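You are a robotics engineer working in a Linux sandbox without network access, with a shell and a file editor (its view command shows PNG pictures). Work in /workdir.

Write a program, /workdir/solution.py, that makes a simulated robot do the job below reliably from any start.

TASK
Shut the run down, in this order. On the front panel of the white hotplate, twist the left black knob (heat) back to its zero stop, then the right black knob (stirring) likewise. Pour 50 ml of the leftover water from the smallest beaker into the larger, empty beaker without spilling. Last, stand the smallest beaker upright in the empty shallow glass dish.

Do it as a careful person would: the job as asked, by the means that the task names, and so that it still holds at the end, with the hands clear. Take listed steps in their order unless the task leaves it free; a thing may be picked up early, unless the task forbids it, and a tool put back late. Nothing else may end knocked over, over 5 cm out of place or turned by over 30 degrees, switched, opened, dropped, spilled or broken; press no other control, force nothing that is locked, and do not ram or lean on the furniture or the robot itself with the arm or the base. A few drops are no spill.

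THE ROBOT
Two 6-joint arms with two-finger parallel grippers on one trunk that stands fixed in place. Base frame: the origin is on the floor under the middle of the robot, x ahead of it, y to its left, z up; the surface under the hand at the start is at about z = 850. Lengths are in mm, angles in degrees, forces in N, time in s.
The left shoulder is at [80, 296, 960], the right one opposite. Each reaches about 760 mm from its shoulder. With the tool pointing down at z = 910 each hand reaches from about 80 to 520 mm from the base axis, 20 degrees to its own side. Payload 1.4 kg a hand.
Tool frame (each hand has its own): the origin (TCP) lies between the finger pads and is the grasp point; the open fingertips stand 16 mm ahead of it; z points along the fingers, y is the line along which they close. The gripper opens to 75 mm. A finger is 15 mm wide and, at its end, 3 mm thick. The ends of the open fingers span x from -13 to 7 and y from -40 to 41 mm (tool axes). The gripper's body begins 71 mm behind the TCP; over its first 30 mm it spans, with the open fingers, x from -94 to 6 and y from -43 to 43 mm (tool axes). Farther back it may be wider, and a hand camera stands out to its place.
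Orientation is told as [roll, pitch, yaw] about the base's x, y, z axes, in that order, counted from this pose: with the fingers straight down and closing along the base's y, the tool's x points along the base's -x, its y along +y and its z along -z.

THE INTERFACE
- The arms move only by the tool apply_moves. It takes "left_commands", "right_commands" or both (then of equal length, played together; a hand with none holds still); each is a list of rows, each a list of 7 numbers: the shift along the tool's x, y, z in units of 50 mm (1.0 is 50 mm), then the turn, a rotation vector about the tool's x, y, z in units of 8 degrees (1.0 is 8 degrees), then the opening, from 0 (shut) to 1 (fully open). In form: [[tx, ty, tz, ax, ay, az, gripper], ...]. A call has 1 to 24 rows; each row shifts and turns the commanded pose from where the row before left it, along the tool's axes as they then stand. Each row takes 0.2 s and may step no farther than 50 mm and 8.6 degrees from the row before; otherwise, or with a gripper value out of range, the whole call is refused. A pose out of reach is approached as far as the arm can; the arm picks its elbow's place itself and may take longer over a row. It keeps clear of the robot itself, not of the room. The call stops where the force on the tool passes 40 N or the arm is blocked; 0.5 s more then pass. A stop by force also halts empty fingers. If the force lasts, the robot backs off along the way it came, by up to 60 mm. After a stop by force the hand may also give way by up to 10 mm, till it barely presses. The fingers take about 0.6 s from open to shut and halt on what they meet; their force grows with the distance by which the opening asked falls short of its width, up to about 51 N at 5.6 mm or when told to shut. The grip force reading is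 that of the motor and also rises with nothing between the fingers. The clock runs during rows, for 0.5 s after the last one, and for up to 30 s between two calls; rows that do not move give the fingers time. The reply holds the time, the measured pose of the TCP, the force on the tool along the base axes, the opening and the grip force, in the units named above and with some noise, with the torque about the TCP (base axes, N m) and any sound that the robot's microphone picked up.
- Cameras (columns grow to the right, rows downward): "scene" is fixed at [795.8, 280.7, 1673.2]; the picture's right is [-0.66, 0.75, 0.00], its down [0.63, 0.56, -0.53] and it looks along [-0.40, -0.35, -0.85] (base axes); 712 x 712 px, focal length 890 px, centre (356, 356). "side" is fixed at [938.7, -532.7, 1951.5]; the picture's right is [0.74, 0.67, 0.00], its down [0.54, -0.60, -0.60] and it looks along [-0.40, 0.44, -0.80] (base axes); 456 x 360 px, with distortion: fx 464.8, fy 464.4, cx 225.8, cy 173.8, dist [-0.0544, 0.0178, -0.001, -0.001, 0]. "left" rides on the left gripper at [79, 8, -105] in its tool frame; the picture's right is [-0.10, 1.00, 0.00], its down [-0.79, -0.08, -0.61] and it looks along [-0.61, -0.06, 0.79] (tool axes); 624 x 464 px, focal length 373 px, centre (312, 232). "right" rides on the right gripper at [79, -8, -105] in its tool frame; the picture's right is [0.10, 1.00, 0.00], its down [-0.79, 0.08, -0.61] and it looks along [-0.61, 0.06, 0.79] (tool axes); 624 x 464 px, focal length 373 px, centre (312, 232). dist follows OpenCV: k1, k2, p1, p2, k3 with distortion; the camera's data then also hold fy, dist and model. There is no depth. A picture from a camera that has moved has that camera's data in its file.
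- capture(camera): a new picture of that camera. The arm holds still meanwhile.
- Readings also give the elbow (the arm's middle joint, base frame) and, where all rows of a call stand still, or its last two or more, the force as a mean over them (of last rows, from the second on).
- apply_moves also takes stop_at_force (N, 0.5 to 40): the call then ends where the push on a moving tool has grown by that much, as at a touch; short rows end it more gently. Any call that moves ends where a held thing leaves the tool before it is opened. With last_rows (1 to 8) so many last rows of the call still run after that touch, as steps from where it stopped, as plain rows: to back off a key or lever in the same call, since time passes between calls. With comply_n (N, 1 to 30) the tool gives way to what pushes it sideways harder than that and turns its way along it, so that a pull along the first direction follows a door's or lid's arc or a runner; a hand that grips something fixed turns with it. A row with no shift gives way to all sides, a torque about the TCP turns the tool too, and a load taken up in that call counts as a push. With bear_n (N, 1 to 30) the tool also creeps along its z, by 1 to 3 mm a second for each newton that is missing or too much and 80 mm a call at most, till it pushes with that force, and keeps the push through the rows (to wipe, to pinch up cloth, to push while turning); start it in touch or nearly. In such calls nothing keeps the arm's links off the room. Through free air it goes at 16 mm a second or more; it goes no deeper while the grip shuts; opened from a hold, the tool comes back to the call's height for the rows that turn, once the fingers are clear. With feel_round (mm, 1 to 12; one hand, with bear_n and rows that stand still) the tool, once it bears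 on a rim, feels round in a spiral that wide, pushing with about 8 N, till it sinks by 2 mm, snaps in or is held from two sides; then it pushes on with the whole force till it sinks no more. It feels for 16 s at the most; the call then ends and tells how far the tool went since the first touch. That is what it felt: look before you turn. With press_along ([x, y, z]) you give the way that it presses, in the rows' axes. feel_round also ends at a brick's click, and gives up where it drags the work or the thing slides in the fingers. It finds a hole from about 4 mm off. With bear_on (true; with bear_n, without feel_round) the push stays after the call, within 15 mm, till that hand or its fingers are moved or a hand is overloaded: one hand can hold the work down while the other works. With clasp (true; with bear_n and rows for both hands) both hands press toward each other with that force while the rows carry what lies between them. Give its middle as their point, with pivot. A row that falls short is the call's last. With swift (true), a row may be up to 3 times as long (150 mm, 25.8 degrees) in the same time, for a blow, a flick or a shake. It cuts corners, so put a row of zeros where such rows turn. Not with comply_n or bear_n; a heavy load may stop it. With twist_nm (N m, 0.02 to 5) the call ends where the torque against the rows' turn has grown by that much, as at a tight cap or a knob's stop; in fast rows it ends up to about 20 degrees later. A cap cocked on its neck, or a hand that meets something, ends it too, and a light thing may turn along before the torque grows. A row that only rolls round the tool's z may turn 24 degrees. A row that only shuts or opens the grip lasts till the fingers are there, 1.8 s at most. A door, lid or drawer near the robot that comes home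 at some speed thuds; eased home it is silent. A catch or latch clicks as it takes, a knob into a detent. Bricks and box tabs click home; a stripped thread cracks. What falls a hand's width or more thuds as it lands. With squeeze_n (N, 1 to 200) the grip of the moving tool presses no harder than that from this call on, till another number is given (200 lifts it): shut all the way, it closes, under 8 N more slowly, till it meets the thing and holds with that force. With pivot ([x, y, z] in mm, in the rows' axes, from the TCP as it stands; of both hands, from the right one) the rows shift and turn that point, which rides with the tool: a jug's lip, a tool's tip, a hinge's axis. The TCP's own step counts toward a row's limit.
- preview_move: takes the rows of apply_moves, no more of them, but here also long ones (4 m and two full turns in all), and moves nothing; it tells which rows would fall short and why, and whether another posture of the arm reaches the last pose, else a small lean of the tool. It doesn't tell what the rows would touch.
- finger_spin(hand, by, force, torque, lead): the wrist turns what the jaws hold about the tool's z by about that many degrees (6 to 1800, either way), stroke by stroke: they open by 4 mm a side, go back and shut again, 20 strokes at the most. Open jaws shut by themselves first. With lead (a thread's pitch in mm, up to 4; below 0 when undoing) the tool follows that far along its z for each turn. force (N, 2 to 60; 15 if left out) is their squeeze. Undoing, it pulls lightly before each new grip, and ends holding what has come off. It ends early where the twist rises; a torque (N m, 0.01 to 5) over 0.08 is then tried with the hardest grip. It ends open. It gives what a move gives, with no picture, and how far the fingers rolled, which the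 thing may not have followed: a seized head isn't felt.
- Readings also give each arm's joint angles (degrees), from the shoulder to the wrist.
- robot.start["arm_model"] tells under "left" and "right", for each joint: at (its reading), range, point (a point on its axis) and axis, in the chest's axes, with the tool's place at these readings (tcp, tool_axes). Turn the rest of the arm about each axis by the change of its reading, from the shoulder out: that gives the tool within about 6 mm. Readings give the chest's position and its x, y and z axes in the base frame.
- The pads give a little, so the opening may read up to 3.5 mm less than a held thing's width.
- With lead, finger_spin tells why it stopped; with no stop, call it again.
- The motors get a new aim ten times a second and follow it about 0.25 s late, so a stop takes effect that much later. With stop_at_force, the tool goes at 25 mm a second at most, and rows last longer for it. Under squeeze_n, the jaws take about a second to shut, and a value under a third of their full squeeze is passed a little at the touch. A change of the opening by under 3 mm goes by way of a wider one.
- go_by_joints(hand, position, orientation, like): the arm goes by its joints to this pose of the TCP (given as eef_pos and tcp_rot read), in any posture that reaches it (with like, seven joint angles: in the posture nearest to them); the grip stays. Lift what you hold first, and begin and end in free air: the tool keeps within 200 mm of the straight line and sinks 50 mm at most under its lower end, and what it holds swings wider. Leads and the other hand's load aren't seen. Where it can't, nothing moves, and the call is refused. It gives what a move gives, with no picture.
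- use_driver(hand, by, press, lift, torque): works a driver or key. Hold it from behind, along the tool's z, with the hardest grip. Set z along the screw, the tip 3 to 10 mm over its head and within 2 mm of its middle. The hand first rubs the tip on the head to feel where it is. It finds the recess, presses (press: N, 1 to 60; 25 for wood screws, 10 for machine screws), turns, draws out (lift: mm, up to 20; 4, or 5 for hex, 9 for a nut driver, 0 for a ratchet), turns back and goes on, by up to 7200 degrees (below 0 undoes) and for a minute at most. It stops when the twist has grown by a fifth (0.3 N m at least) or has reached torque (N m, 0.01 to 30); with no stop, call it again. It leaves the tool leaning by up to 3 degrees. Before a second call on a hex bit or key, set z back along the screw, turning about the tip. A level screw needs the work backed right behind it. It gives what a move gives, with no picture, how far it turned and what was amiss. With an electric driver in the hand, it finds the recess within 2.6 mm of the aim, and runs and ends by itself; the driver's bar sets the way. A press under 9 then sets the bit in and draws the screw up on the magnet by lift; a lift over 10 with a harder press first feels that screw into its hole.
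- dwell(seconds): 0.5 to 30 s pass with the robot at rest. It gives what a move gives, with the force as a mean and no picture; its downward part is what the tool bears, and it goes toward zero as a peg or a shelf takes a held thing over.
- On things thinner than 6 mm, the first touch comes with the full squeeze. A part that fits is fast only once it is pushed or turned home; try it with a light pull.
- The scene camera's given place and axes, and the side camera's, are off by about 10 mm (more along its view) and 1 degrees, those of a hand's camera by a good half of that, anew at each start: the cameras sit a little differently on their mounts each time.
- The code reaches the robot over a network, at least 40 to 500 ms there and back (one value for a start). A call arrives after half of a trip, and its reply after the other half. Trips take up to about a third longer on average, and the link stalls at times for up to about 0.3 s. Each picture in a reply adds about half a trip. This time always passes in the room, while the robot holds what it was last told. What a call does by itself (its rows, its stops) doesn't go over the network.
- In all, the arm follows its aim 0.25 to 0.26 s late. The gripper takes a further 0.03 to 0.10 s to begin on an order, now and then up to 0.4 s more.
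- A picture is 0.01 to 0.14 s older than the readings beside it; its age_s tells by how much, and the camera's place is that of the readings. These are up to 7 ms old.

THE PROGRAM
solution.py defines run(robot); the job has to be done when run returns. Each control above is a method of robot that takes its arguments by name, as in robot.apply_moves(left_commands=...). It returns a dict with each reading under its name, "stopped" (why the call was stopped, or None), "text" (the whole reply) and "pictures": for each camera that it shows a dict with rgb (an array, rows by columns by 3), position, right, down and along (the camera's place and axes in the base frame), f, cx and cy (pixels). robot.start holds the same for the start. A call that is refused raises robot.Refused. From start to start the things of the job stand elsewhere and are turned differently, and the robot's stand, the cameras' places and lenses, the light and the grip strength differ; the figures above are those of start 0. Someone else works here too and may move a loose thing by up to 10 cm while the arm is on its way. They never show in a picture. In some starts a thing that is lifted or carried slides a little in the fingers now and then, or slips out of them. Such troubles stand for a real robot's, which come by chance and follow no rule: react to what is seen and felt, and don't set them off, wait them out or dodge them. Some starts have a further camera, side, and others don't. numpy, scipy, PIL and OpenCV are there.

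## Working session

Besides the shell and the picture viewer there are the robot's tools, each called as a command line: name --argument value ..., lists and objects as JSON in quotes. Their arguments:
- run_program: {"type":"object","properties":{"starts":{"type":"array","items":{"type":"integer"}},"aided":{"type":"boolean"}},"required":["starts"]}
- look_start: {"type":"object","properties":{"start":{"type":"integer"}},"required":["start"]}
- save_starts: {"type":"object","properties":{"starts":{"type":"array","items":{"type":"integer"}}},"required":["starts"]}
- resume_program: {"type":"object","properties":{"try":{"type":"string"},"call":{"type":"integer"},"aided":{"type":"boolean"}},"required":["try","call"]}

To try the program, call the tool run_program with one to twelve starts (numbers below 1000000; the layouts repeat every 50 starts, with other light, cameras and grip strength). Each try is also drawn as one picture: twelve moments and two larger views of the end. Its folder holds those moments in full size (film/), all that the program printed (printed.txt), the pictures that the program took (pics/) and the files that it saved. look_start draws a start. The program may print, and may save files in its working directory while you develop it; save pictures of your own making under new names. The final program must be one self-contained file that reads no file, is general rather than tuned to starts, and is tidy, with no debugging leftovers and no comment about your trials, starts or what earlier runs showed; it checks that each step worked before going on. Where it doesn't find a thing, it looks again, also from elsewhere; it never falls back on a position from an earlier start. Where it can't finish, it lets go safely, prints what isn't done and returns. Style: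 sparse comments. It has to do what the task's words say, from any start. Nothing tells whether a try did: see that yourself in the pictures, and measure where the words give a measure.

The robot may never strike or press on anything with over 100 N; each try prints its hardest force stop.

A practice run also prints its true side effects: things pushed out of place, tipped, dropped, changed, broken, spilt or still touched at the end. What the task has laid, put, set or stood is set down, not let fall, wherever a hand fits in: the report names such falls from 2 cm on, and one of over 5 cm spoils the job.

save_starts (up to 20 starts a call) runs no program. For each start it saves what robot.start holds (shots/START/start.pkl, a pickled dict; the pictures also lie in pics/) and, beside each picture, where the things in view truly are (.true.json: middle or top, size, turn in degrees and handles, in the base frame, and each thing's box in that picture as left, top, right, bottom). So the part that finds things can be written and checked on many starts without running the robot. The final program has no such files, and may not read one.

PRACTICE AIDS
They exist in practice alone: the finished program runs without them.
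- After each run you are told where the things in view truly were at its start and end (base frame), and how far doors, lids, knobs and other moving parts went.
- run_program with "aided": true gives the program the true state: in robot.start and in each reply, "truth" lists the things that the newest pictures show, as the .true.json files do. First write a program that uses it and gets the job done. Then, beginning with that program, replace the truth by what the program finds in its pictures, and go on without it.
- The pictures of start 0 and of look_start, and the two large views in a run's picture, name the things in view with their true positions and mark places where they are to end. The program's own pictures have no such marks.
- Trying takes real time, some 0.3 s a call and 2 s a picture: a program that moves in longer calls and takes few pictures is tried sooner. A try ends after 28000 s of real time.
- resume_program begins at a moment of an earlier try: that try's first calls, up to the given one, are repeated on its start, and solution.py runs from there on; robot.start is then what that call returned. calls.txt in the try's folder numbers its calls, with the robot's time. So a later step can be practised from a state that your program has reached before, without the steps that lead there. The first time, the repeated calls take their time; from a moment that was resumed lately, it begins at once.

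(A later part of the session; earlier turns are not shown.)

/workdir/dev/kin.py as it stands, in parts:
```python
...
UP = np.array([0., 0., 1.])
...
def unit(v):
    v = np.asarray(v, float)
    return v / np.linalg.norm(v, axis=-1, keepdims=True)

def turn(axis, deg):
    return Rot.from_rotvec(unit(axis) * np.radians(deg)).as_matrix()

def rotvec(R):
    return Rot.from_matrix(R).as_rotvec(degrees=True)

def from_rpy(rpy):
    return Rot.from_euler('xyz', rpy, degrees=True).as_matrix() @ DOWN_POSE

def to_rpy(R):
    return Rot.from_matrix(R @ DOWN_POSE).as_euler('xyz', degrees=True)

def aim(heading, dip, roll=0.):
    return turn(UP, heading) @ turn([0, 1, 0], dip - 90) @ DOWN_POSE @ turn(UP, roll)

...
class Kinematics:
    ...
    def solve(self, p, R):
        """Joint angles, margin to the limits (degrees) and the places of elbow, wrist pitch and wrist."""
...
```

```bash
cd /workdir; cat > dev/arm0.py <<'E'

import pickle, time
class Arm:
    def __init__(self, robot, name):
        self.robot, self.name = robot, name
        s = robot.start
        self.kin = Kinematics(s['arm_model'][name], np.array(s['chest position']))
        self.grip = 1.
        self.read(s)
        self.cp, self.cR = self.p.copy(), self.R.copy()
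    def read(self, r):
        n = self.name
        self.last = r
        self.p, self.R = np.array(r[n + '_eef_pos']), from_rpy(r[n + '_tcp_rot'])
        self.q = np.array(r[n + '_joint angles'])[self.kin.used]
        self.width = r[n + '_width']
        self.force = np.array(r[n + '_force'])
    def follow(self, poses, **kw):
        rows = []
        p, R = self.cp, self.cR
        for p1, R1 in poses:
            if self.kin.solve(p1, R1)[1] < 0.5: print('LIMIT', p1, self.kin.solve(p1, R1)[:2])
            rows.append(list(R.T @ (p1 - p) / 50) + list(rotvec(R.T @ R1) / 8) + [self.grip])
            p, R = p1, R1
        for i in range(0, len(rows), 24):
            r = self.robot.apply_moves(**{self.name + '_commands': rows[i:i + 24]}, **kw)
            self.read(r)
            if r['stopped'] or 'out of reach' in r['text']:
                print('STOP', r['stopped'], [l for l in r['text'].split('\n') if 'reach' in l])
                self.cp, self.cR = self.p.copy(), self.R.copy()
                return r
        self.cp, self.cR = p, R
        np.set_printoptions(precision=1, suppress=True, linewidth=200)
        print(self.name, 't', r['clock'], 'cmd', p, to_rpy(R), 'err', self.p - p, rotvec(self.R @ R.T), 'q', self.q, 'F', self.force, 'w', self.width, r[self.name+'_grip_force'])
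        return r
    def line(self, p1, R1=None, step=30, ang=6, **kw):
        p1 = np.array(p1, float)
        R1 = self.cR if R1 is None else R1
        rv = rotvec(self.cR.T @ R1)
        n = int(max(1, np.ceil(np.linalg.norm(p1 - self.cp) / step), np.ceil(np.linalg.norm(rv) / ang)))
        return self.follow([(self.cp + (p1 - self.cp) * s, self.cR @ Rot.from_rotvec(rv * s, degrees=True).as_matrix()) for s in np.arange(1, n + 1) / n], **kw)
    def hold(self, grip, n=4, **kw):
        self.grip = grip
        return self.follow([(self.cp, self.cR)] * n, **kw)
LOG = []
def snap(robot, arm, cam=None, tag=''):
    r = robot.capture(camera=cam or arm.name)
    pic = r['pictures'][cam or arm.name]
    LOG.append(dict(tag=tag, cam=cam or arm.name, hand=arm.name, pic=pic, p=arm.p, R=arm.R, q=arm.q, width=arm.width, truth=r.get('truth'), cp=arm.cp, cR=arm.cR))
    return pic
def save(robot):
    pickle.dump(dict(start=robot.start, log=LOG), open('log.pkl', 'wb'))
def truth(robot, r=None):
    return {t['name']: t for t in (r or robot.start)['truth']}
E
cat > dev/e2.py <<'E'

def run(robot):
    L, Rt = Arm(robot, 'left'), Arm(robot, 'right')
    T = truth(robot)
    hk = np.array(T['heat knob']['centre']); sb = np.array(T['small beaker']['centre']); mb = np.array(T['medium beaker']['centre'])
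    for a in (L, Rt):
        a.line(a.cp * [1, 1, 0] + [0, 0, 990]); snap(robot, a, tag='up')
    L.line([430, 180, 1040], aim(-20, 80)); snap(robot, L, tag='survey')
    L.line([450, 100, 1060], aim(-30, 70)); snap(robot, L, tag='survey')
    R = aim(0, 55)
    for d in (130, 70, 35):
        L.line(hk - R[:, 2] * d, R); snap(robot, L, tag='knob')
    L.hold(0.45); snap(robot, L, tag='knob half')
    L.hold(0.); snap(robot, L, tag='knob shut')
    L.hold(1.)
    snap(robot, L, 'scene'); snap(robot, L, 'side')
    L.line(hk - R[:, 2] * 130, R)
    L.line([400, 150, 1060], aim(-20, 60))
    Rt.line([430, -230, 1040], aim(10, 80)); snap(robot, Rt, tag='survey')
    Rt.line([450, -130, 1060], aim(25, 72)); snap(robot, Rt, tag='survey')
    Rt.line([400, -50, 1030], aim(80, 55)); snap(robot, Rt, tag='other')
    L.line([400, 110, 1050], aim(0, 55)); snap(robot, Rt, tag='other'); snap(robot, L, tag='survey')
    L.line([400, 180, 1060], aim(-20, 60))
    h = np.degrees(np.arctan2(sb[1] + 300, sb[0] - 60))
    R = aim(h, 40); f = turn(UP, h)[:, 0]
    Rt.line(sb - f * 100 + [0, 0, 120], aim(h, 55)); snap(robot, Rt, tag='pre')
    Rt.line(sb - f * 75 + [0, 0, 50], R); snap(robot, Rt, tag='pre')
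    Rt.line(sb - f * 60 + [0, 0, 10], R); snap(robot, Rt, tag='pre')
    Rt.line(sb - f * 5 + [0, 0, 5], R, step=15); snap(robot, Rt, tag='at')
    snap(robot, Rt, 'scene')
    save(robot)
E
cat dev/kin.py dev/arm0.py dev/e2.py > solution.py
```

```text
(no output)
```

run_program --starts '[0]' --aided true

```text
start 0: the program ran to its end; ended at 33 s after 42 calls; force stops 0; side effects: none; picture: runs/004_start0/film.png
truly, at the start (base frame, mm): heat knob middle [664.0, 138.0, 922.0], turned to 90.0 degrees (shut 0.0, open 280.0); stirring speed knob middle [664.0, 92.0, 922.0], turned to 90.0 degrees (shut 0.0, open 280.0); small beaker middle [510.0, -155.0, 886.0], turned -95.0 degrees; medium beaker middle [529.0, -276.0, 898.0], turned 82.0 degrees; petri dish middle [511.0, -29.0, 857.0], turned 8.0 degrees; purge tube connector middle [732.0, 115.0, 1019.0], turned -90.0 degrees; hotplate stirrer middle [758.0, 115.0, 1051.0], turned -90.0 degrees; paper strip middle [798.0, -368.0, 850.0], its own corners [[768.0, -96.0, 850.0], [769.0, -640.0, 850.0], [827.0, -640.0, 850.0], [826.0, -96.0, 850.0]], 100% lying open; purge tube middle [765.0, 162.0, 1036.0]; cell stand middle [800.0, 118.0, 953.0], turned -90.0 degrees; glass cell middle [811.0, 108.0, 988.0], turned -90.0 degrees; vent tube middle [802.0, 198.0, 1028.0]; cell cap middle [798.0, 115.0, 1024.0], turned -90.0 degrees
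truly, at the end (base frame, mm): heat knob middle [664.0, 138.0, 922.0], turned to 90.0 degrees (shut 0.0, open 280.0); stirring speed knob middle [664.0, 92.0, 922.0], turned to 90.0 degrees (shut 0.0, open 280.0); small beaker middle [510.0, -155.0, 886.0], turned -95.0 degrees; medium beaker middle [529.0, -276.0, 898.0], turned 82.0 degrees; petri dish middle [511.0, -29.0, 857.0], turned 8.0 degrees; purge tube connector middle [732.0, 115.0, 1019.0], turned -90.0 degrees; purge tube middle [765.0, 162.0, 1036.0]; paper strip middle [798.0, -368.0, 850.0], its own corners [[768.0, -96.0, 850.0], [769.0, -640.0, 850.0], [827.0, -640.0, 850.0], [826.0, -96.0, 850.0]], 100% lying open; hotplate stirrer middle [758.0, 115.0, 1051.0], turned -90.0 degrees; vent tube connector middle [798.0, 152.0, 1004.0], turned -90.0 degrees; cell cap middle [798.0, 115.0, 1024.0], turned -90.0 degrees; vent tube middle [802.0, 198.0, 1028.0]; cell stand middle [800.0, 118.0, 953.0], turned -90.0 degrees; glass cell middle [811.0, 108.0, 988.0], turned -90.0 degrees; boss head clamp middle [841.0, 181.0, 1122.0], slid to -20.0 (shut -40.0, open 60.0)
truly, parts that move: heat knob turns from 0 (shut) to 280 (open) degrees: 90 at the start, 90 to 90 on the way, 90 at the end; stirring speed knob turns from 0 (shut) to 280 (open) degrees: 90 at the start, 90 to 90 on the way, 90 at the end; boss head clamp slides from -40 (shut) to 60 (open) mm: -20 at the start, -20 to -20 on the way, -20 at the end; clamp thumb screw turns from 0 (shut) to 180 (open) degrees: 0 at the start, 0 to 0 on the way, 0 at the end
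 , 72.3, 98.6, 12.7]), np.float64(0.35911611194762827))
LIMIT [591.7 134.4 992.7] (array([18.9, 57.8, 18. , 72.3, 98.6, 12.7]), np.float64(0.35911611194762827))
left t 14.6 cmd [591.7 134.4 992.7] [  0.5 -32.9  -3.9] err [0.8 0.4 6.4] [-0.2 -0.9  0.2] q [18.8 58.1 16.1 73.  98.7 12.7] F [-2.8  1.6  1.6] w 74.7 0.0
LIMIT [ 590.6  136.2 1010.6] (array([18.9, 58.1, 13.7, 75.5, 99.7, 14.2]), np.float64(-3.720258258946842))
LIMIT [ 589.4  138.  1028.5] (array([ 19. ,  56.3,  13.7,  76.5, 100.8,  15.8]), np.float64(-8.404190177402256))
STOP None ["left hand out of reach, approached as far as the arm can: row 1 (row 1: the arm can't take that pose from this posture; short by 8.0 mm and 1.0 degrees)"]
left t 17.6 cmd [ 400.  150. 1060.] [ -0. -30. -20.] err [ 6.7 -0.3 -5.5] [0.2 0.6 0.9] q [24.   7.5 81.7 61.5 92.5  4.3] F [ 5.5 -1.9  1.3] w 74.7 0.0
right t 18.9 cmd [ 430. -230. 1040.] [  0. -10.  10.] err [-0.5 -1.1  1.7] [ 0.2 -0.2  0.4] q [10.5 27.5 54.9 87.4 89.8  0.1] F [-3.  -0.7 -1.7] w 75.0 0.1
LIMIT [ 445. -155. 1055.] (array([20.6, 33. , 43.2, 87.8, 89.6, -0.6]), np.float64(0.22393555566581824))
LIMIT [ 450. -130. 1060.] (array([23.5, 36.4, 36.5, 89.1, 89.6, -1.4]), np.float64(-1.1292445593178968))
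right t 20.6 cmd [ 450. -130. 1060.] [ -0. -18.  25.] err [-1.6 -1.4  1.6] [ 0.3 -0.3 -0.1] q [23.3 35.1 38.2 88.3 89.3 -1.4] F [5.2 2.4 3.7] w 75.0 0.0
right t 23.3 cmd [ 400.  -50. 1030.] [  0. -35.  80.] err [ 1.4 -2.2 -3.2] [-0.5  0.5 -0.5] q [ 29.9  18.9  74.2  63.2  64.3 -44. ] F [8.7 3.6 4.6] w 75.0 0.0
left t 25.0 cmd [ 400.  110. 1050.] [ -0. -35.   0.] err [ 0.6  1.  -5.1] [0.3 0.9 0.3] q [ 33.8   8.4  83.7  58.7 108.5  29.2] F [ 0.8 -0.9 -0.2] w 74.7 0.1
left t 26.5 cmd [ 400.  180. 1060.] [  0. -30. -20.] err [ 3.6 -1.9 -7.6] [0.5 0.7 0.8] q [19.7  4.5 85.3 60.9 90.5  0.4] F [ 3.7 -2.1  1. ] w 74.7 0.0
right t 29.3 cmd [ 414.8 -185.7 1006. ] [ -0.  -35.   17.9] err [-0.   2.1 -1.8] [0.2 0.4 1. ] q [ 17.9   0.1 103.   42.2  89.3  -0.5] F [1.8 1.7 1.3] w 75.0 0.0
right t 30.6 cmd [ 438.6 -178.   936. ] [  0.  -50.   17.9] err [1.4 2.  2.6] [ 0.3 -0.1  0.3] q [ 17.9  -2.  128.6   3.2  89.6   0. ] F [4.1 2.7 1.2] w 75.0 0.0
right t 31.6 cmd [ 452.9 -173.4  896. ] [  0.  -50.   17.9] err [0.5 1.3 4.3] [ 0.3 -0.2  0.2] q [ 17.9   5.2 131.   -6.5  89.7   0. ] F [-0.7  1.3  4. ] w 75.0 0.0
right t 33.1 cmd [ 505.2 -156.5  891. ] [  0.  -50.   17.9] err [-1.9  0.9  2.4] [ 0.3 -0.3  0.2] q [ 18.   16.4 119.1  -5.9  89.8   0.1] F [-4.5 -1.   0.8] w 75.0 0.1
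```

```bash
cd /workdir; head -22 runs/004_start0/printed.txt | cut -c1-220; cat > dev/ml.py <<'E'
import pickle,sys,numpy as np,cv2
run=sys.argv[1]; idx=[int(a) for a in sys.argv[2].split(',')] if len(sys.argv)>2 and sys.argv[2]!='all' else None
cols=int(sys.argv[3]) if len(sys.argv)>3 else 3
sc=float(sys.argv[4]) if len(sys.argv)>4 else 1
log=pickle.load(open(f'runs/{run}/log.pkl','rb'))['log']
if idx is None: idx=range(len(log))
W,H=int(624*sc),int(464*sc)
ims=[]
for i in idx:
    e=log[i]; im=e['pic']['rgb']
    if e['cam'] in('left','right'): im=im[::-1,::-1]
    k=min(W/im.shape[1],H/im.shape[0]); im=cv2.resize(im,None,fx=k,fy=k,interpolation=cv2.INTER_AREA if k<1 else cv2.INTER_CUBIC)
    c=np.zeros((H,W,3),np.uint8); c[:im.shape[0],:im.shape[1]]=im[:H,:W]
    cv2.putText(c,f"{i} {e['cam']} {e['tag']}",(5,18),0,0.55,(0,255,0),1)
    ims.append(c)
while len(ims)%cols: ims.append(np.zeros_like(ims[0]))
cv2.imwrite('dev/v.png',np.vstack([np.hstack(ims[i:i+cols]) for i in range(0,len(ims),cols)])[:,:,::-1])
E
python3 dev/ml.py 004_start0 2,3,4,5,6,8,11,12,14,16,18,19
```

```text
left t 1.4 cmd [387.1 222.6 990. ] [-0.2  0.1  0. ] err [-1.3  0.7 -5.1] [ 0.1  0.8 -0. ] q [11.6 24.7 73.5 82.7 89.8 11.6] F [-0.8  0.5 -1.3] w 75.0 0.0
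right t 2.8 cmd [ 394.6 -298.6  990. ] [0.  0.4 0.5] err [-0.9  0.4 -4.4] [-0.   0.9  0.1] q [ 0.4 25.2 72.7 83.4 90.  -0.3] F [-1.5 -0.2 -3.4] w 75.0 0.0
LIMIT [ 430.  180. 1040.] (array([18. , 31.7, 48.8, 89.5, 89.7, -1.9]), np.float64(-1.476614970342439))
left t 4.3 cmd [ 430.  180. 1040.] [  0. -10. -20.] err [-1.4  2.2 -0.9] [-0.3 -0.6  0.7] q [17.7 29.9 51.9 87.5 89.6 -1.5] F [-10.1   3.1  -7. ] w 75.0 0.0
LIMIT [ 436.7  153.3 1046.7] (array([21.2, 33.1, 44.9, 88.6, 89.3, -2. ]), np.float64(-0.620374725081831))
LIMIT [ 443.3  126.7 1053.3] (array([24.2, 35.2, 40.1, 88.1, 89.1, -2.3]), np.float64(-0.058876344893377563))
LIMIT [ 450.  100. 1060.] (array([27. , 38.2, 33.7, 88.1, 89. , -2.8]), np.float64(-0.11551699077497801))
left t 5.6 cmd [ 450.  100. 1060.] [ -0. -20. -30.] err [-1.2  2.3  2.1] [ 0.1 -0.2  0.6] q [26.9 37.7 34.  88.3 89.3 -2.4] F [-7.9  3.2 -5.4] w 75.0 0.1
LIMIT [ 543.   125.3 1039. ] (array([21.1, 51.8, 16.6, 82.2, 96.3,  9.2]), np.float64(0.1641520757326589))
LIMIT [ 566.2  131.7 1033.7] (array([20. , 54.7, 13.7, 80. , 98.5, 12.5]), np.float64(-3.6482734698649892))
LIMIT [ 589.4  138.  1028.5] (array([ 19. ,  56.3,  13.7,  76.5, 100.8,  15.8]), np.float64(-8.404190177402256))
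STOP None ["left hand out of reach, approached as far as the arm can: row 5 (row 5: the arm can't take that pose from this posture; short by 14.0 mm and 3.0 degrees)"]
LIMIT [ 569.2  129.4 1024.4] (array([20. , 55.8, 13.7, 78.8, 97.8, 11.3]), np.float64(-0.7753418244503791))
LIMIT [ 587.4  132.3 1009.4] (array([19.2, 58.1, 13.7, 75.8, 98.5, 12.4]), np.float64(-3.277578714625747))
LIMIT [605.6 135.2 994.4] (array([18.5, 60.4, 13.7, 72.8, 99.3, 13.6]), np.float64(-6.790794060618737))
LIMIT [623.8 138.  979.3] (array([ 17.8,  62.7,  13.7,  69.9, 100.1,  14.7]), np.float64(-11.308934434356502))
STOP None ["left hand out of reach, approached as far as the arm can: row 2 (row 2: the arm can't take that pose from this posture; short by 13.0 mm and 1.0 degrees)"]
LIMIT [ 592.3  134.2 1000.5] (array([18.9, 59.2, 13.7, 74.7, 98.5, 12.5]), np.float64(-2.19188441718768))
LIMIT [609.5 135.4 983.9] (array([18.3, 61.6, 13.7, 71.8, 98.9, 13. ]), np.float64(-5.827588136923964))
LIMIT [626.7 136.7 967.3] (array([17.7, 64. , 13.7, 68.9, 99.3, 13.6]), np.float64(-10.482741290931585))
LIMIT [643.9 138.  950.7] (array([17.2, 66.4, 13.7, 66.1, 99.7, 14.2]), np.float64(-16.13607462723985))
STOP None ["left hand out of reach, approached as far as the arm can: row 2 (row 2: the arm can't take that pose from this posture; short by 24.0 mm and 1.0 degrees)"]
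```

View /workdir/dev/v.png

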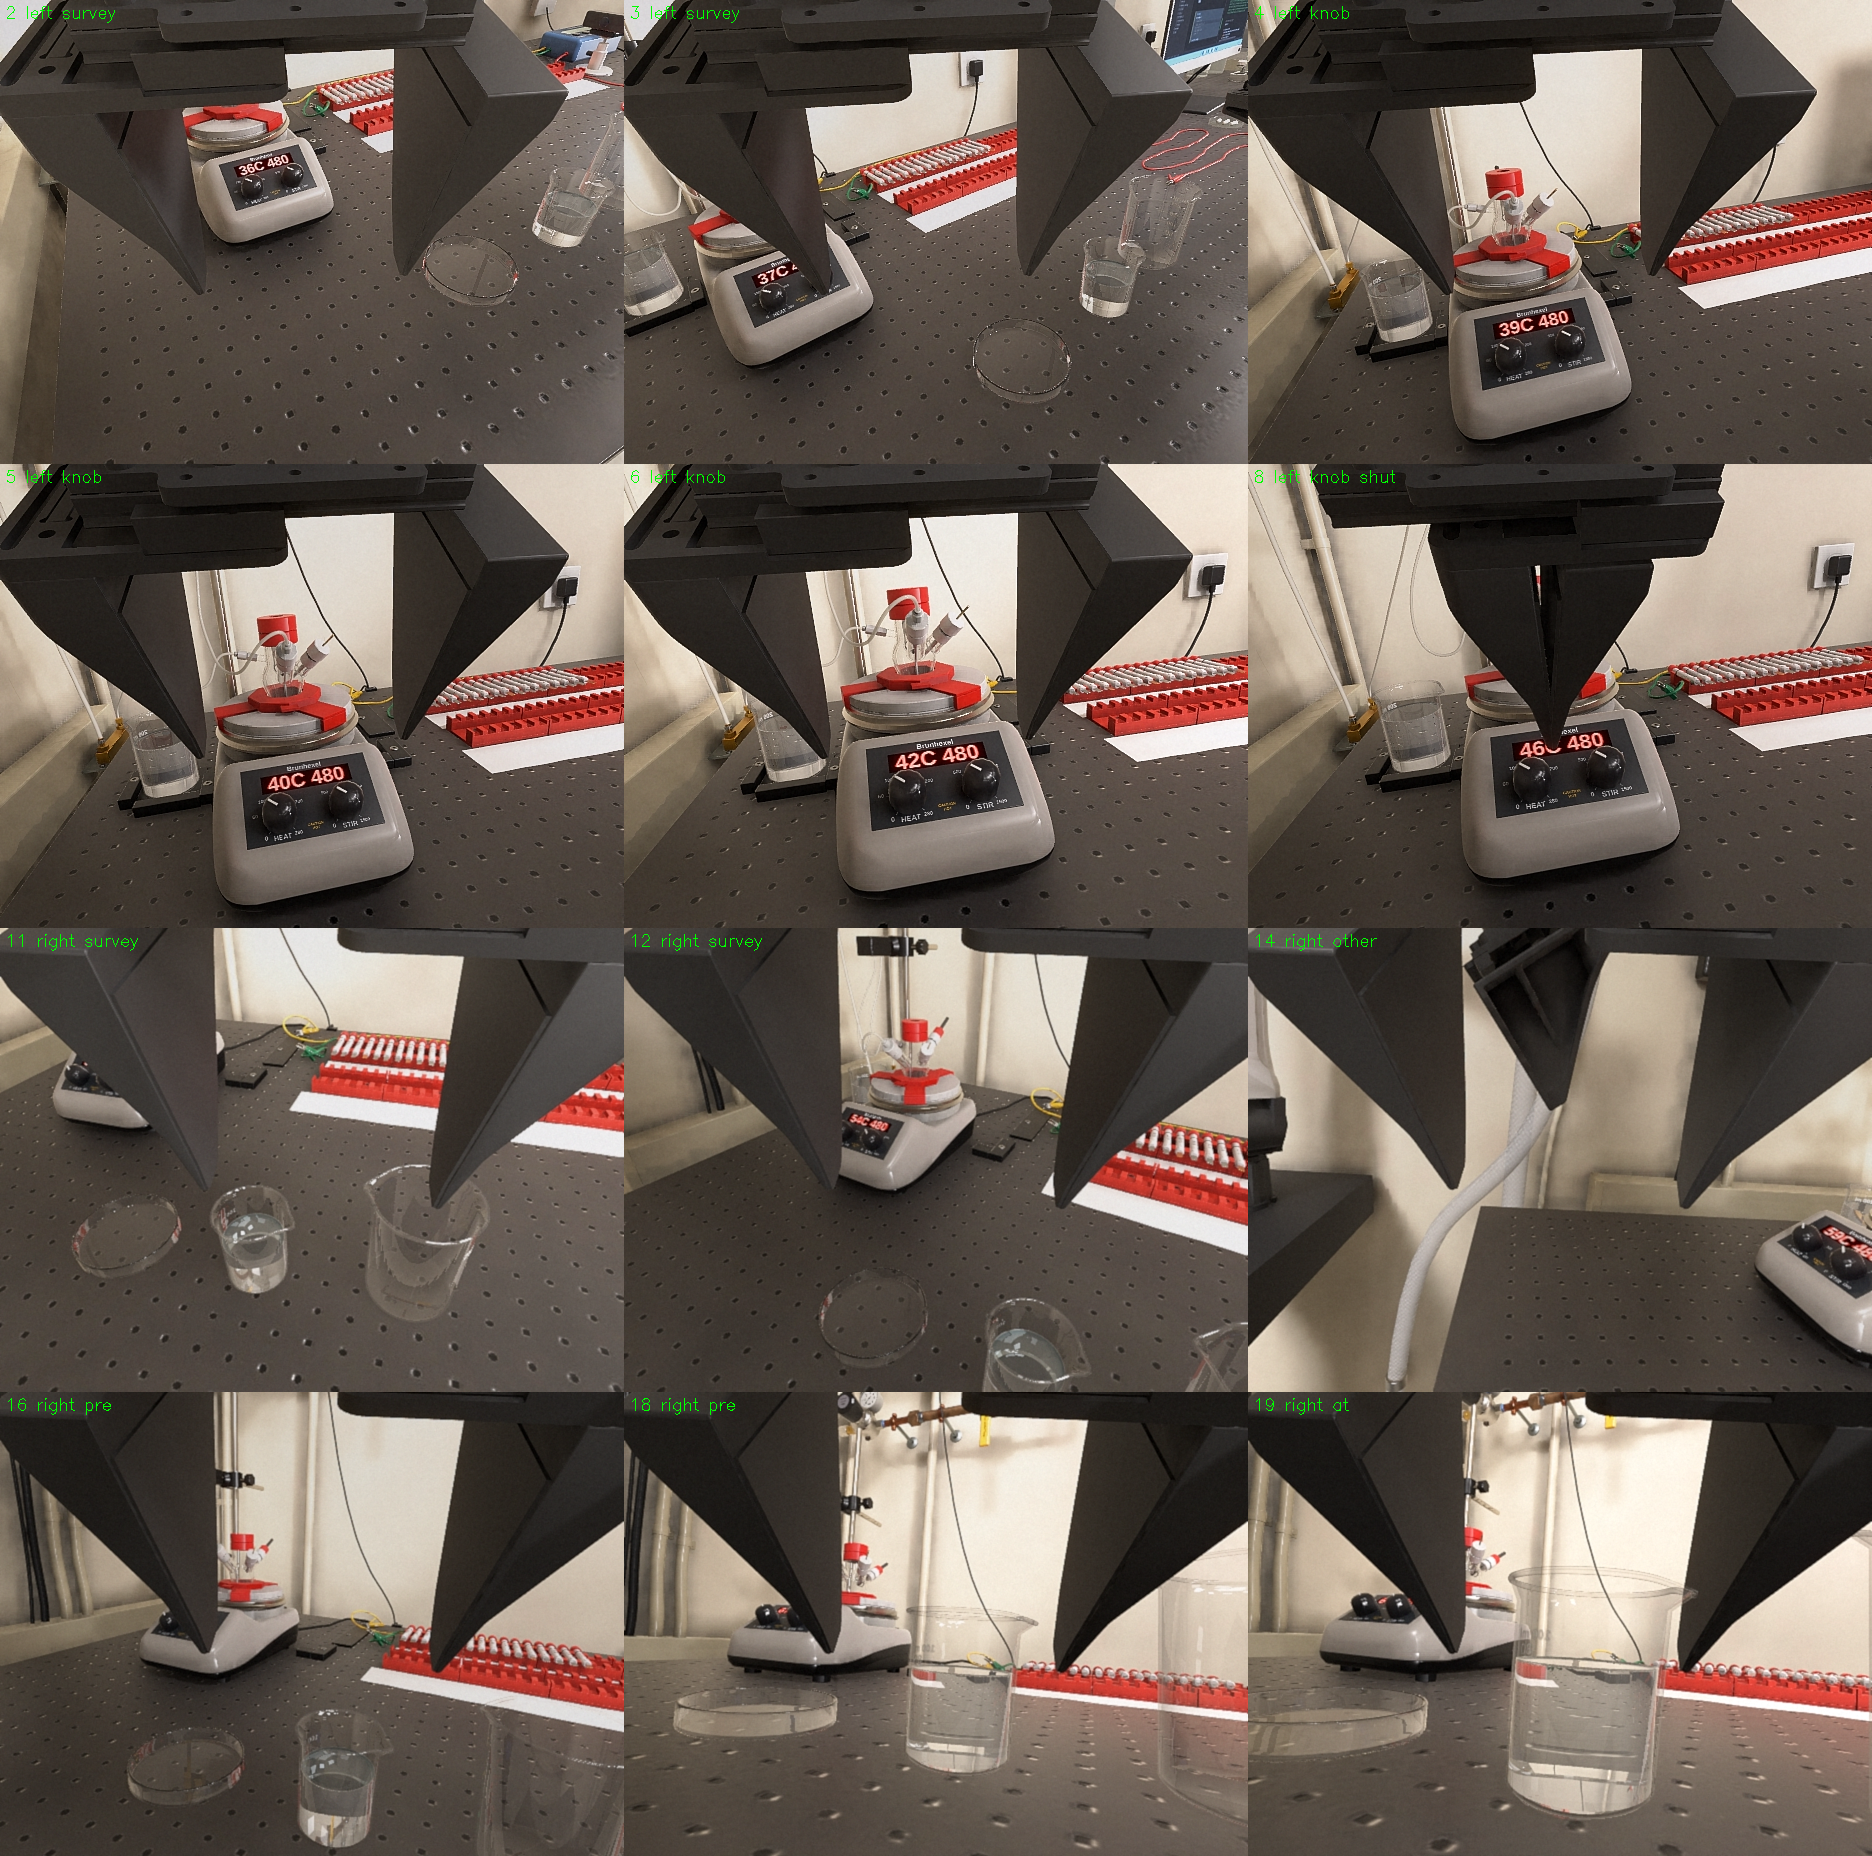

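```bash
cd /workdir; cat > dev/vis0.py <<'E'
import cv2
from scipy import ndimage
from scipy.optimize import least_squares

TABLE = 850.
PITCH = 25.

class View:
    def __init__(self, pic):
        self.rgb = pic['rgb']
        self.gray = cv2.cvtColor(self.rgb, cv2.COLOR_RGB2GRAY).astype(np.float32)
        self.C = np.array(pic['position'], float)
        self.M = Rot.from_matrix(np.array([pic['right'], pic['down'], pic['along']], float).T).as_matrix()
        self.f = np.array([pic['f'], pic.get('fy', pic['f'])])
        self.c = np.array([pic['cx'], pic['cy']]) - 0.5
        self.k = np.array(pic.get('dist', [0, 0]), float)[:2]
        self.free = np.ones(self.gray.shape, bool)

    def project(self, P, C=None, M=None):
        X = (np.asarray(P, float) - (self.C if C is None else C)) @ (self.M if M is None else M)
        n = X[..., :2] / np.maximum(X[..., 2:], 1e-3)
        if self.k.any():
            r2 = np.minimum(np.sum(n * n, -1, keepdims=True), 1)
            n = n * (1 + self.k[0] * r2 + self.k[1] * r2 * r2)
        return n * self.f + self.c

    def ray(self, uv):
        n = (np.asarray(uv, float) - self.c) / self.f
        if self.k.any():
            r2 = np.sum(n * n, -1, keepdims=True)
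            n = n / (1 + self.k[0] * r2 + self.k[1] * r2 * r2)
        return np.concatenate([n, np.ones_like(n[..., :1])], -1) @ self.M.T

    def on_plane(self, uv, z=TABLE):
        d = self.ray(uv)
        return self.C + d * ((z - self.C[2]) / np.minimum(d[..., 2:], -1e-4))

def sample(img, uv, fill=0.):
    uv = np.clip(uv, -1e4, 1e4).astype(np.float32)
    flat = uv.reshape(-1, 2)
    n = len(flat)
    pad = np.zeros((-(-n // 4096) * 4096, 2), np.float32)
    pad[:n] = flat
    out = cv2.remap(img, pad.reshape(-1, 4096, 2), None, cv2.INTER_LINEAR, borderValue=(fill,) * 4)
    return out.reshape((-1,) + img.shape[2:])[:n].reshape(uv.shape[:-1] + img.shape[2:])

def find_holes(view, reach):
    """Pixels of the dark round holes in the table top."""
    foot = view.C[:2]
    xs = np.arange(max(foot[0] - reach, 150), min(foot[0] + reach, 950), 1.)
    ys = np.arange(max(foot[1] - reach, -650), min(foot[1] + reach, 500), 1.)
    P = np.stack(np.broadcast_arrays(xs[:, None], ys[None], TABLE), -1)
    uv = view.project(P)
    log = np.log(view.gray + 8)
    ok = sample(view.free.astype(np.float32), uv) > 0.99
    top = sample(log, uv)
    ok = cv2.erode(ok.astype(np.uint8), np.ones((9, 9), np.uint8)) > 0
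    smooth = cv2.GaussianBlur(top, (0, 0), 1.3)
    ring = cv2.morphologyEx(smooth, cv2.MORPH_CLOSE, cv2.getStructuringElement(cv2.MORPH_ELLIPSE, (13, 13)))
    dog = cv2.GaussianBlur(top, (0, 0), 4.5) - cv2.GaussianBlur(top, (0, 0), 1.8)
    peak = ok & (dog == cv2.dilate(dog, np.ones((15, 15), np.uint8))) & (ring - smooth > 0.1) & (dog > 0.03)
    i, j = np.nonzero(peak)
    inner = (i > 0) & (j > 0) & (i < len(xs) - 1) & (j < len(ys) - 1)
    i, j = i[inner], j[inner]
    sub = lambda a, b, c: 0.5 * (a - c) / np.minimum(a - 2 * b + c, -1e-9)
    x = xs[i] + sub(dog[i - 1, j], dog[i, j], dog[i + 1, j])
    y = ys[j] + sub(dog[i, j - 1], dog[i, j], dog[i, j + 1])
    return view.project(np.c_[x, y, np.full(len(x), TABLE)])

def fit_grid(view, holes, tilt_sd=4., z_sd=12., noise=0.8):
    """Camera pose (C, M) that puts the holes on a square lattice through the origin; xy is known modulo the pitch."""
    rays = (view.ray(holes) @ view.M)
    prior = np.diag([1 / np.radians(tilt_sd) ** 2] * 3 + [1e-4, 1e-4, 1 / z_sd ** 2])
    start = view.on_plane(holes)[:, :2]
    if len(start) < 8:
        return None
    gaps = np.linalg.norm(start[:, None] - start, axis=-1)
    crowd = ((gaps > 0.8 * PITCH) & (gaps < 1.2 * PITCH)).sum(1) - 2 * ((gaps < 0.7 * PITCH).sum(1) - 1)
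    near = np.linalg.norm(start - view.C[:2], axis=1)
    best = None
    for seed in np.argsort(-np.minimum(crowd, 4) + near / 150)[:6]:
        x = np.zeros(6)
        x[3:5] = np.round(start[seed] / PITCH) * PITCH - start[seed]
        x0 = x.copy()
        used = np.arange(len(start)) == seed
        for it in range(14):
            M = Rot.from_rotvec(x[:3]).as_matrix() @ view.M
            C = view.C + x[3:]
            d = rays @ M.T
            t = (TABLE - C[2]) / np.minimum(d[:, 2], -0.02)
            v = d * t[:, None]
            xy = C[:2] + v[:, :2]
            res = np.round(xy / PITCH) * PITCH - xy
            drop = np.zeros((len(d), 2, 3))
            drop[:, 0, 0] = drop[:, 1, 1] = 1
            drop[:, :, 2] = -v[:, :2] / v[:, 2:]
            J = np.concatenate([drop @ np.cross(np.eye(3)[None], v[:, None]).transpose(0, 2, 1), drop], 2)
            px = np.linalg.norm(v, axis=1) / view.f[0] * noise
            along = unit(v[:, :2])
            stretch = (np.linalg.norm(v, axis=1) / v[:, 2]) ** 2 - 1
            N = (0.3 ** 2 + px ** 2)[:, None, None] * (np.eye(2) + stretch[:, None, None] * along[:, :, None] * along[:, None])
            W = np.linalg.inv(N)
            H = prior + np.einsum('nij,nik,nkl->jl', J[used], W[used], J[used])
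            cov = np.linalg.inv(H)
            step = cov @ (np.einsum('nij,nik,nk->j', J[used], W[used], res[used]) - prior @ (x - x0))
            x += step
            res = res - J @ step
            S = J @ cov @ J.transpose(0, 2, 1) + N
            chi = np.einsum('ni,nij,nj->n', res, np.linalg.inv(S), res)
            spread = np.sqrt(S[:, 0, 0] + S[:, 1, 1])
            used = (chi < 7) & (spread < max(4.5, np.sort(spread)[4] * (it < 2)))
        score = np.sum(used * (7 - chi) / 7)
        if best is None or score > best[0]:
            best = (score, view.C + x[3:], Rot.from_rotvec(x[:3]).as_matrix() @ view.M, used, cov, chi)
    return best
E
cat > dev/t2.py <<'E'
import sys,pickle,time
exec(open('dev/kin.py').read()); exec(open('dev/vis0.py').read())
np.set_printoptions(precision=1,suppress=True,linewidth=170)
D=pickle.load(open(f'runs/{sys.argv[1]}/log.pkl','rb'))
ims=[]
for i,e in enumerate(D['log']):
    v=View(e['pic']); t=time.time()
    h=find_holes(v,350 if e['cam'] in('left','right') else 900)
    b=fit_grid(v,h)
    if b is None: print(i,'none'); continue
    sc,C,M,used,cov,chi=b
    sd=np.sqrt(np.diag(cov))
    print(i,e['cam'],e['tag'],len(h),used.sum(),round(sc),'dC',C-v.C,'mod',(C-v.C)[:2]%25,'rot',rotvec(M@v.M.T),'sd',np.degrees(sd[:3]).round(2).tolist(),sd[3:],'chi',chi[used].mean().round(1),'q',e['q'],round(time.time()-t,2))
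    im=v.rgb.copy()
    for u,k in zip(h,used): cv2.circle(im,tuple(np.round(u).astype(int)),5,(0,255,0) if k else (255,0,0),1)
    if e['cam'] in('left','right'): ims.append(im[::-1,::-1])
ims=[ims[i] for i in (0,2,6,9,14,17)]
cv2.imwrite('dev/v.png',np.vstack([np.hstack(ims[:3]),np.hstack(ims[3:6])])[:,:,::-1])
E
python3 dev/t2.py 004_start0
```

```text
0 left up 170 146 141 dC [-15.2   9.5   0.3] mod [9.8 9.5] rot [ 0.5 -2.5 -1.3] sd [0.06, 0.07, 0.04] [0.3 0.3 0.4] chi 0.2 q [11.6 24.7 73.5 82.7 89.8 11.6] 0.18
1 right up 196 168 159 dC [-12.8 -10.4 -19.5] mod [12.2 14.6] rot [ 1.6 -4.4 -0.4] sd [0.05, 0.06, 0.03] [0.2 0.3 0.3] chi 0.4 q [ 0.4 25.2 72.7 83.4 90.  -0.3] 0.14
2 left survey 190 172 168 dC [-17.7   7.7   1.7] mod [7.3 7.7] rot [ 0.5 -2.5 -0.9] sd [0.06, 0.08, 0.04] [0.4 0.4 0.4] chi 0.2 q [17.7 29.9 51.9 87.5 89.6 -1.5] 0.14
3 left survey 188 162 157 dC [-18.1   7.2   2.1] mod [6.9 7.2] rot [ 0.4 -2.6 -0.9] sd [0.06, 0.08, 0.05] [0.5 0.5 0.4] chi 0.2 q [26.9 37.7 34.  88.3 89.3 -2.4] 0.15
4 left knob 141 102 98 dC [-16.1   5.3   5.4] mod [8.9 5.3] rot [ 0.8 -2.1 -1.1] sd [0.06, 0.13, 0.06] [0.6 0.6 0.7] chi 0.3 q [20.9 51.7 17.2 80.1 97.1 10.3] 0.13
5 left knob 136 84 80 dC [-15.7   5.8   5.6] mod [9.3 5.8] rot [ 0.8 -1.9 -1.1] sd [0.06, 0.14, 0.07] [0.6 0.6 0.7] chi 0.3 q [19.5 55.  17.1 76.  98.2 11.9] 0.13
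6 left knob 142 79 77 dC [-17.2   5.7   4.3] mod [7.8 5.7] rot [ 0.9 -2.1 -1.1] sd [0.06, 0.12, 0.07] [0.4 0.6 0.6] chi 0.2 q [18.9 57.8 18.  72.3 98.6 12.7] 0.13
7 left knob half 138 77 75 dC [-16.9   5.8   4.5] mod [8.1 5.8] rot [ 0.8 -2.  -1.1] sd [0.06, 0.13, 0.07] [0.5 0.6 0.6] chi 0.2 q [18.8 58.1 16.9 72.8 98.6 12.7] 0.12
8 left knob shut 146 86 83 dC [-17.2   6.3   3.6] mod [7.8 6.3] rot [ 0.8 -2.  -1.2] sd [0.06, 0.11, 0.06] [0.4 0.5 0.5] chi 0.2 q [18.8 58.3 18.1 72.5 98.6 12.7] 0.13
9 scene  573 358 299 dC [ 15.5 -10.4   3.7] mod [15.5 14.6] rot [0.7 0.5 0.2] sd [0.03, 0.06, 0.01] [0.9 0.5 0.4] chi 1.1 q [18.8 58.1 16.1 73.  98.7 12.7] 0.36
10 side  687 504 479 dC [16.1 -7.5  0.7] mod [16.1 17.5] rot [0.1 0.4 0.1] sd [0.07, 0.09, 0.03] [1.8 1.5 1. ] chi 0.3 q [18.8 58.1 16.1 73.  98.7 12.7] 0.36
11 right survey 231 195 187 dC [-10.2  -7.1 -15.6] mod [14.8 17.9] rot [ 2.1 -3.9 -0.2] sd [0.04, 0.07, 0.03] [0.3 0.3 0.3] chi 0.3 q [10.5 27.5 54.9 87.4 89.8  0.1] 0.14
12 right survey 196 175 170 dC [-10.8  -1.9 -13.2] mod [14.2 23.1] rot [ 2.5 -3.4  0.1] sd [0.06, 0.08, 0.05] [0.5 0.5 0.4] chi 0.2 q [23.3 35.1 38.2 88.3 89.3 -1.4] 0.13
13 right other 93 79 76 dC [-19.2 -19.6  -5.9] mod [5.8 5.4] rot [ 2.5 -3.2 -0.2] sd [0.14, 0.1, 0.1] [0.8 0.7 0.9] chi 0.2 q [ 29.9  18.9  74.2  63.2  64.3 -44. ] 0.11
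14 right other 91 79 77 dC [-19.2 -19.3  -5.6] mod [5.8 5.7] rot [ 2.5 -3.2 -0.2] sd [0.14, 0.11, 0.1] [0.8 0.7 0.9] chi 0.2 q [ 29.9  18.9  74.2  63.2  64.3 -44. ] 0.09
15 left survey 145 120 118 dC [-19.    7.6   2.2] mod [6.  7.6] rot [ 0.6 -2.5 -0.8] sd [0.06, 0.14, 0.07] [0.6 0.6 0.8] chi 0.1 q [ 33.8   8.4  83.7  58.7 108.5  29.2] 0.09
16 right pre 169 132 124 dC [-32.1  -1.9  -6.2] mod [17.9 23.1] rot [ 2.1 -3.7  0.6] sd [0.05, 0.08, 0.05] [0.4 0.4 0.4] chi 0.4 q [ 17.9   0.1 103.   42.2  89.3  -0.5] 0.1
17 right pre 109 59 53 dC [-30.5 -29.2   0.7] mod [19.5 20.8] rot [ 1.8 -3.8  0.8] sd [0.07, 0.1, 0.08] [0.3 0.5 0.5] chi 0.8 q [ 17.9  -2.  128.6   3.2  89.6   0. ] 0.09
18 right pre 115 37 33 dC [-5.5 -4.6  0.9] mod [19.5 20.4] rot [ 1.8 -3.9  0.7] sd [0.1, 0.1, 0.1] [0.3 0.4 0.4] chi 0.8 q [ 17.9   5.2 131.   -6.5  89.7   0. ] 0.09
19 right at 97 24 21 dC [-30.5  -6.3   1.2] mod [19.5 18.7] rot [ 2.  -3.8  1. ] sd [0.15, 0.15, 0.14] [0.3 0.5 0.5] chi 0.8 q [ 18.   16.4 119.1  -5.9  89.8   0.1] 0.1
20 scene  578 389 323 dC [12.9 -9.6  4.3] mod [12.9 15.4] rot [0.7 0.3 0.2] sd [0.03, 0.06, 0.01] [0.9 0.5 0.4] chi 1.2 q [ 18.   16.4 119.1  -5.9  89.8   0.1] 0.4
```

View /workdir/dev/v.png

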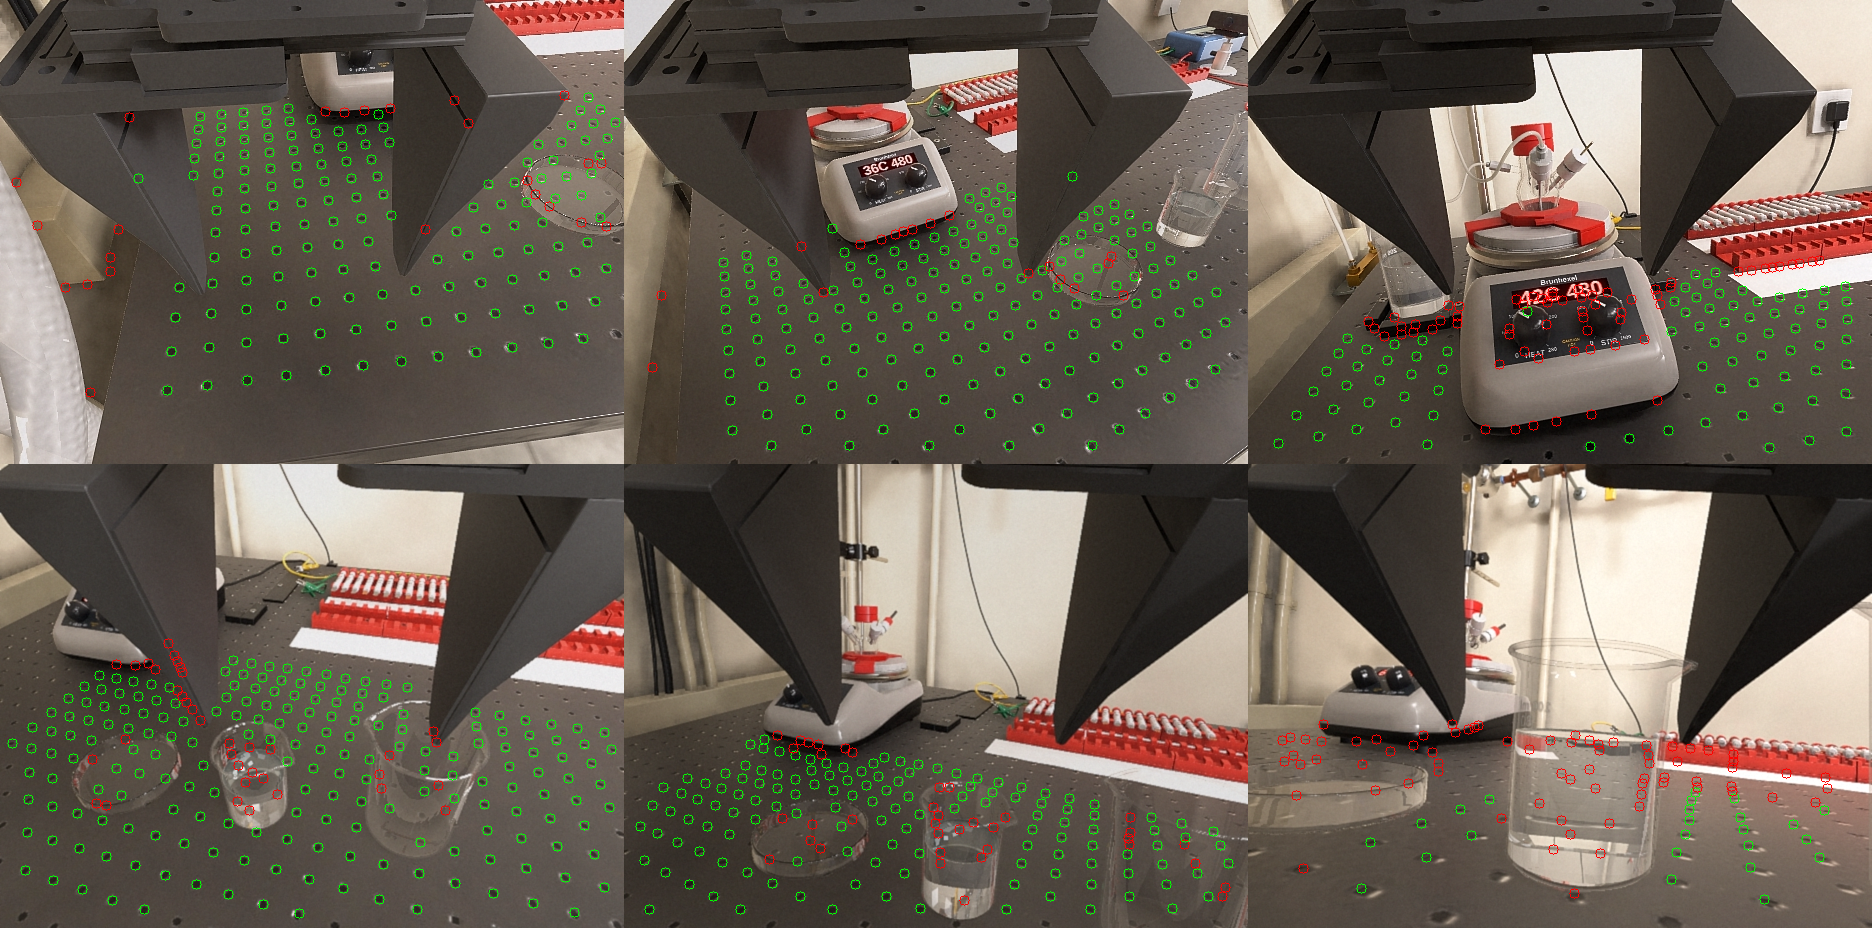

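```bash
cd /workdir; cat > dev/e3.py <<'E'

def run(robot):
    A = Arm(robot, 'right')
    def look(tag, cam=None):
        snap(robot, A, cam, tag=tag)
        t = {t['name']: t for t in LOG[-1]['truth']}
        print(tag, t.get('small beaker'), t.get('medium beaker', {}).get('centre'))
        return t
    T = look('at')
    sb = np.array(T['small beaker']['centre']); mb = np.array([529., -276, 898])
    h = 17.9; f = turn(UP, h)[:, 0]; s = turn(UP, h)[:, 1]
    A.hold(0., n=8, squeeze_n=20)
    T = look('held')
    sb = np.array(T['small beaker']['centre'])
    p0, R0 = A.cp.copy(), A.cR.copy()
    A.line(A.cp + [0, 0, 30], step=10)
    look('lifted')
    A.line(p0 + [0, 0, 115], step=20)
    u = unit(s * np.cos(np.radians(15)) + f * np.sin(np.radians(15)))
    lip = sb + [0, 0, 35] + u * 26
    ax = np.cross(UP, u)
    def pose(th):
        S = turn(ax, th)
        z = 946 + max(22, 85 * np.cos(np.radians(th)) ** 2)
        target = np.array([*(mb - 12 * u)[:2], z])
        return target + S @ (p0 - lip), S @ R0
    A.line(*pose(0), step=20); look('0')
    prev = 0
    for th in (25, 35, 40, 45, 50, 55, 60, 65, 70):
        A.follow([pose(t) for t in np.linspace(prev, th, 6)[1:]]); prev = th
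        look(str(th) + ' flow')
        r = robot.dwell(seconds=2); A.read(r); print([l for l in r['text'].split('\n') if 'sound' in l or 'hear' in l])
        look(str(th))
        if th == 60: look('60', 'scene'); look('60', 'side')
    A.follow([pose(t) for t in np.linspace(prev, 0, 15)[1:]])
    look('back'); look('back', 'scene')
    A.line(p0 + [0, 0, 115], step=20); look('back')
    A.line(p0 + [0, 0, 10], step=20); look('low')
    A.line(p0 + [0, 0, -2], step=4); look('down')
    A.hold(1.); look('open')
    A.line(p0 - f * 90 + [0, 0, 5]); look('away')
    A.line([420, -280, 895], aim(3, 40)); look('medium')
    A.line([470, -280, 885], aim(3, 42)); look('medium')
    save(robot)
E
cat dev/kin.py dev/arm0.py dev/e3.py > solution.py; tail -3 runs/004_start0/calls.txt
```

```text
40 33.1 s apply_moves
41 33.2 s capture
42 33.2 s capture
```

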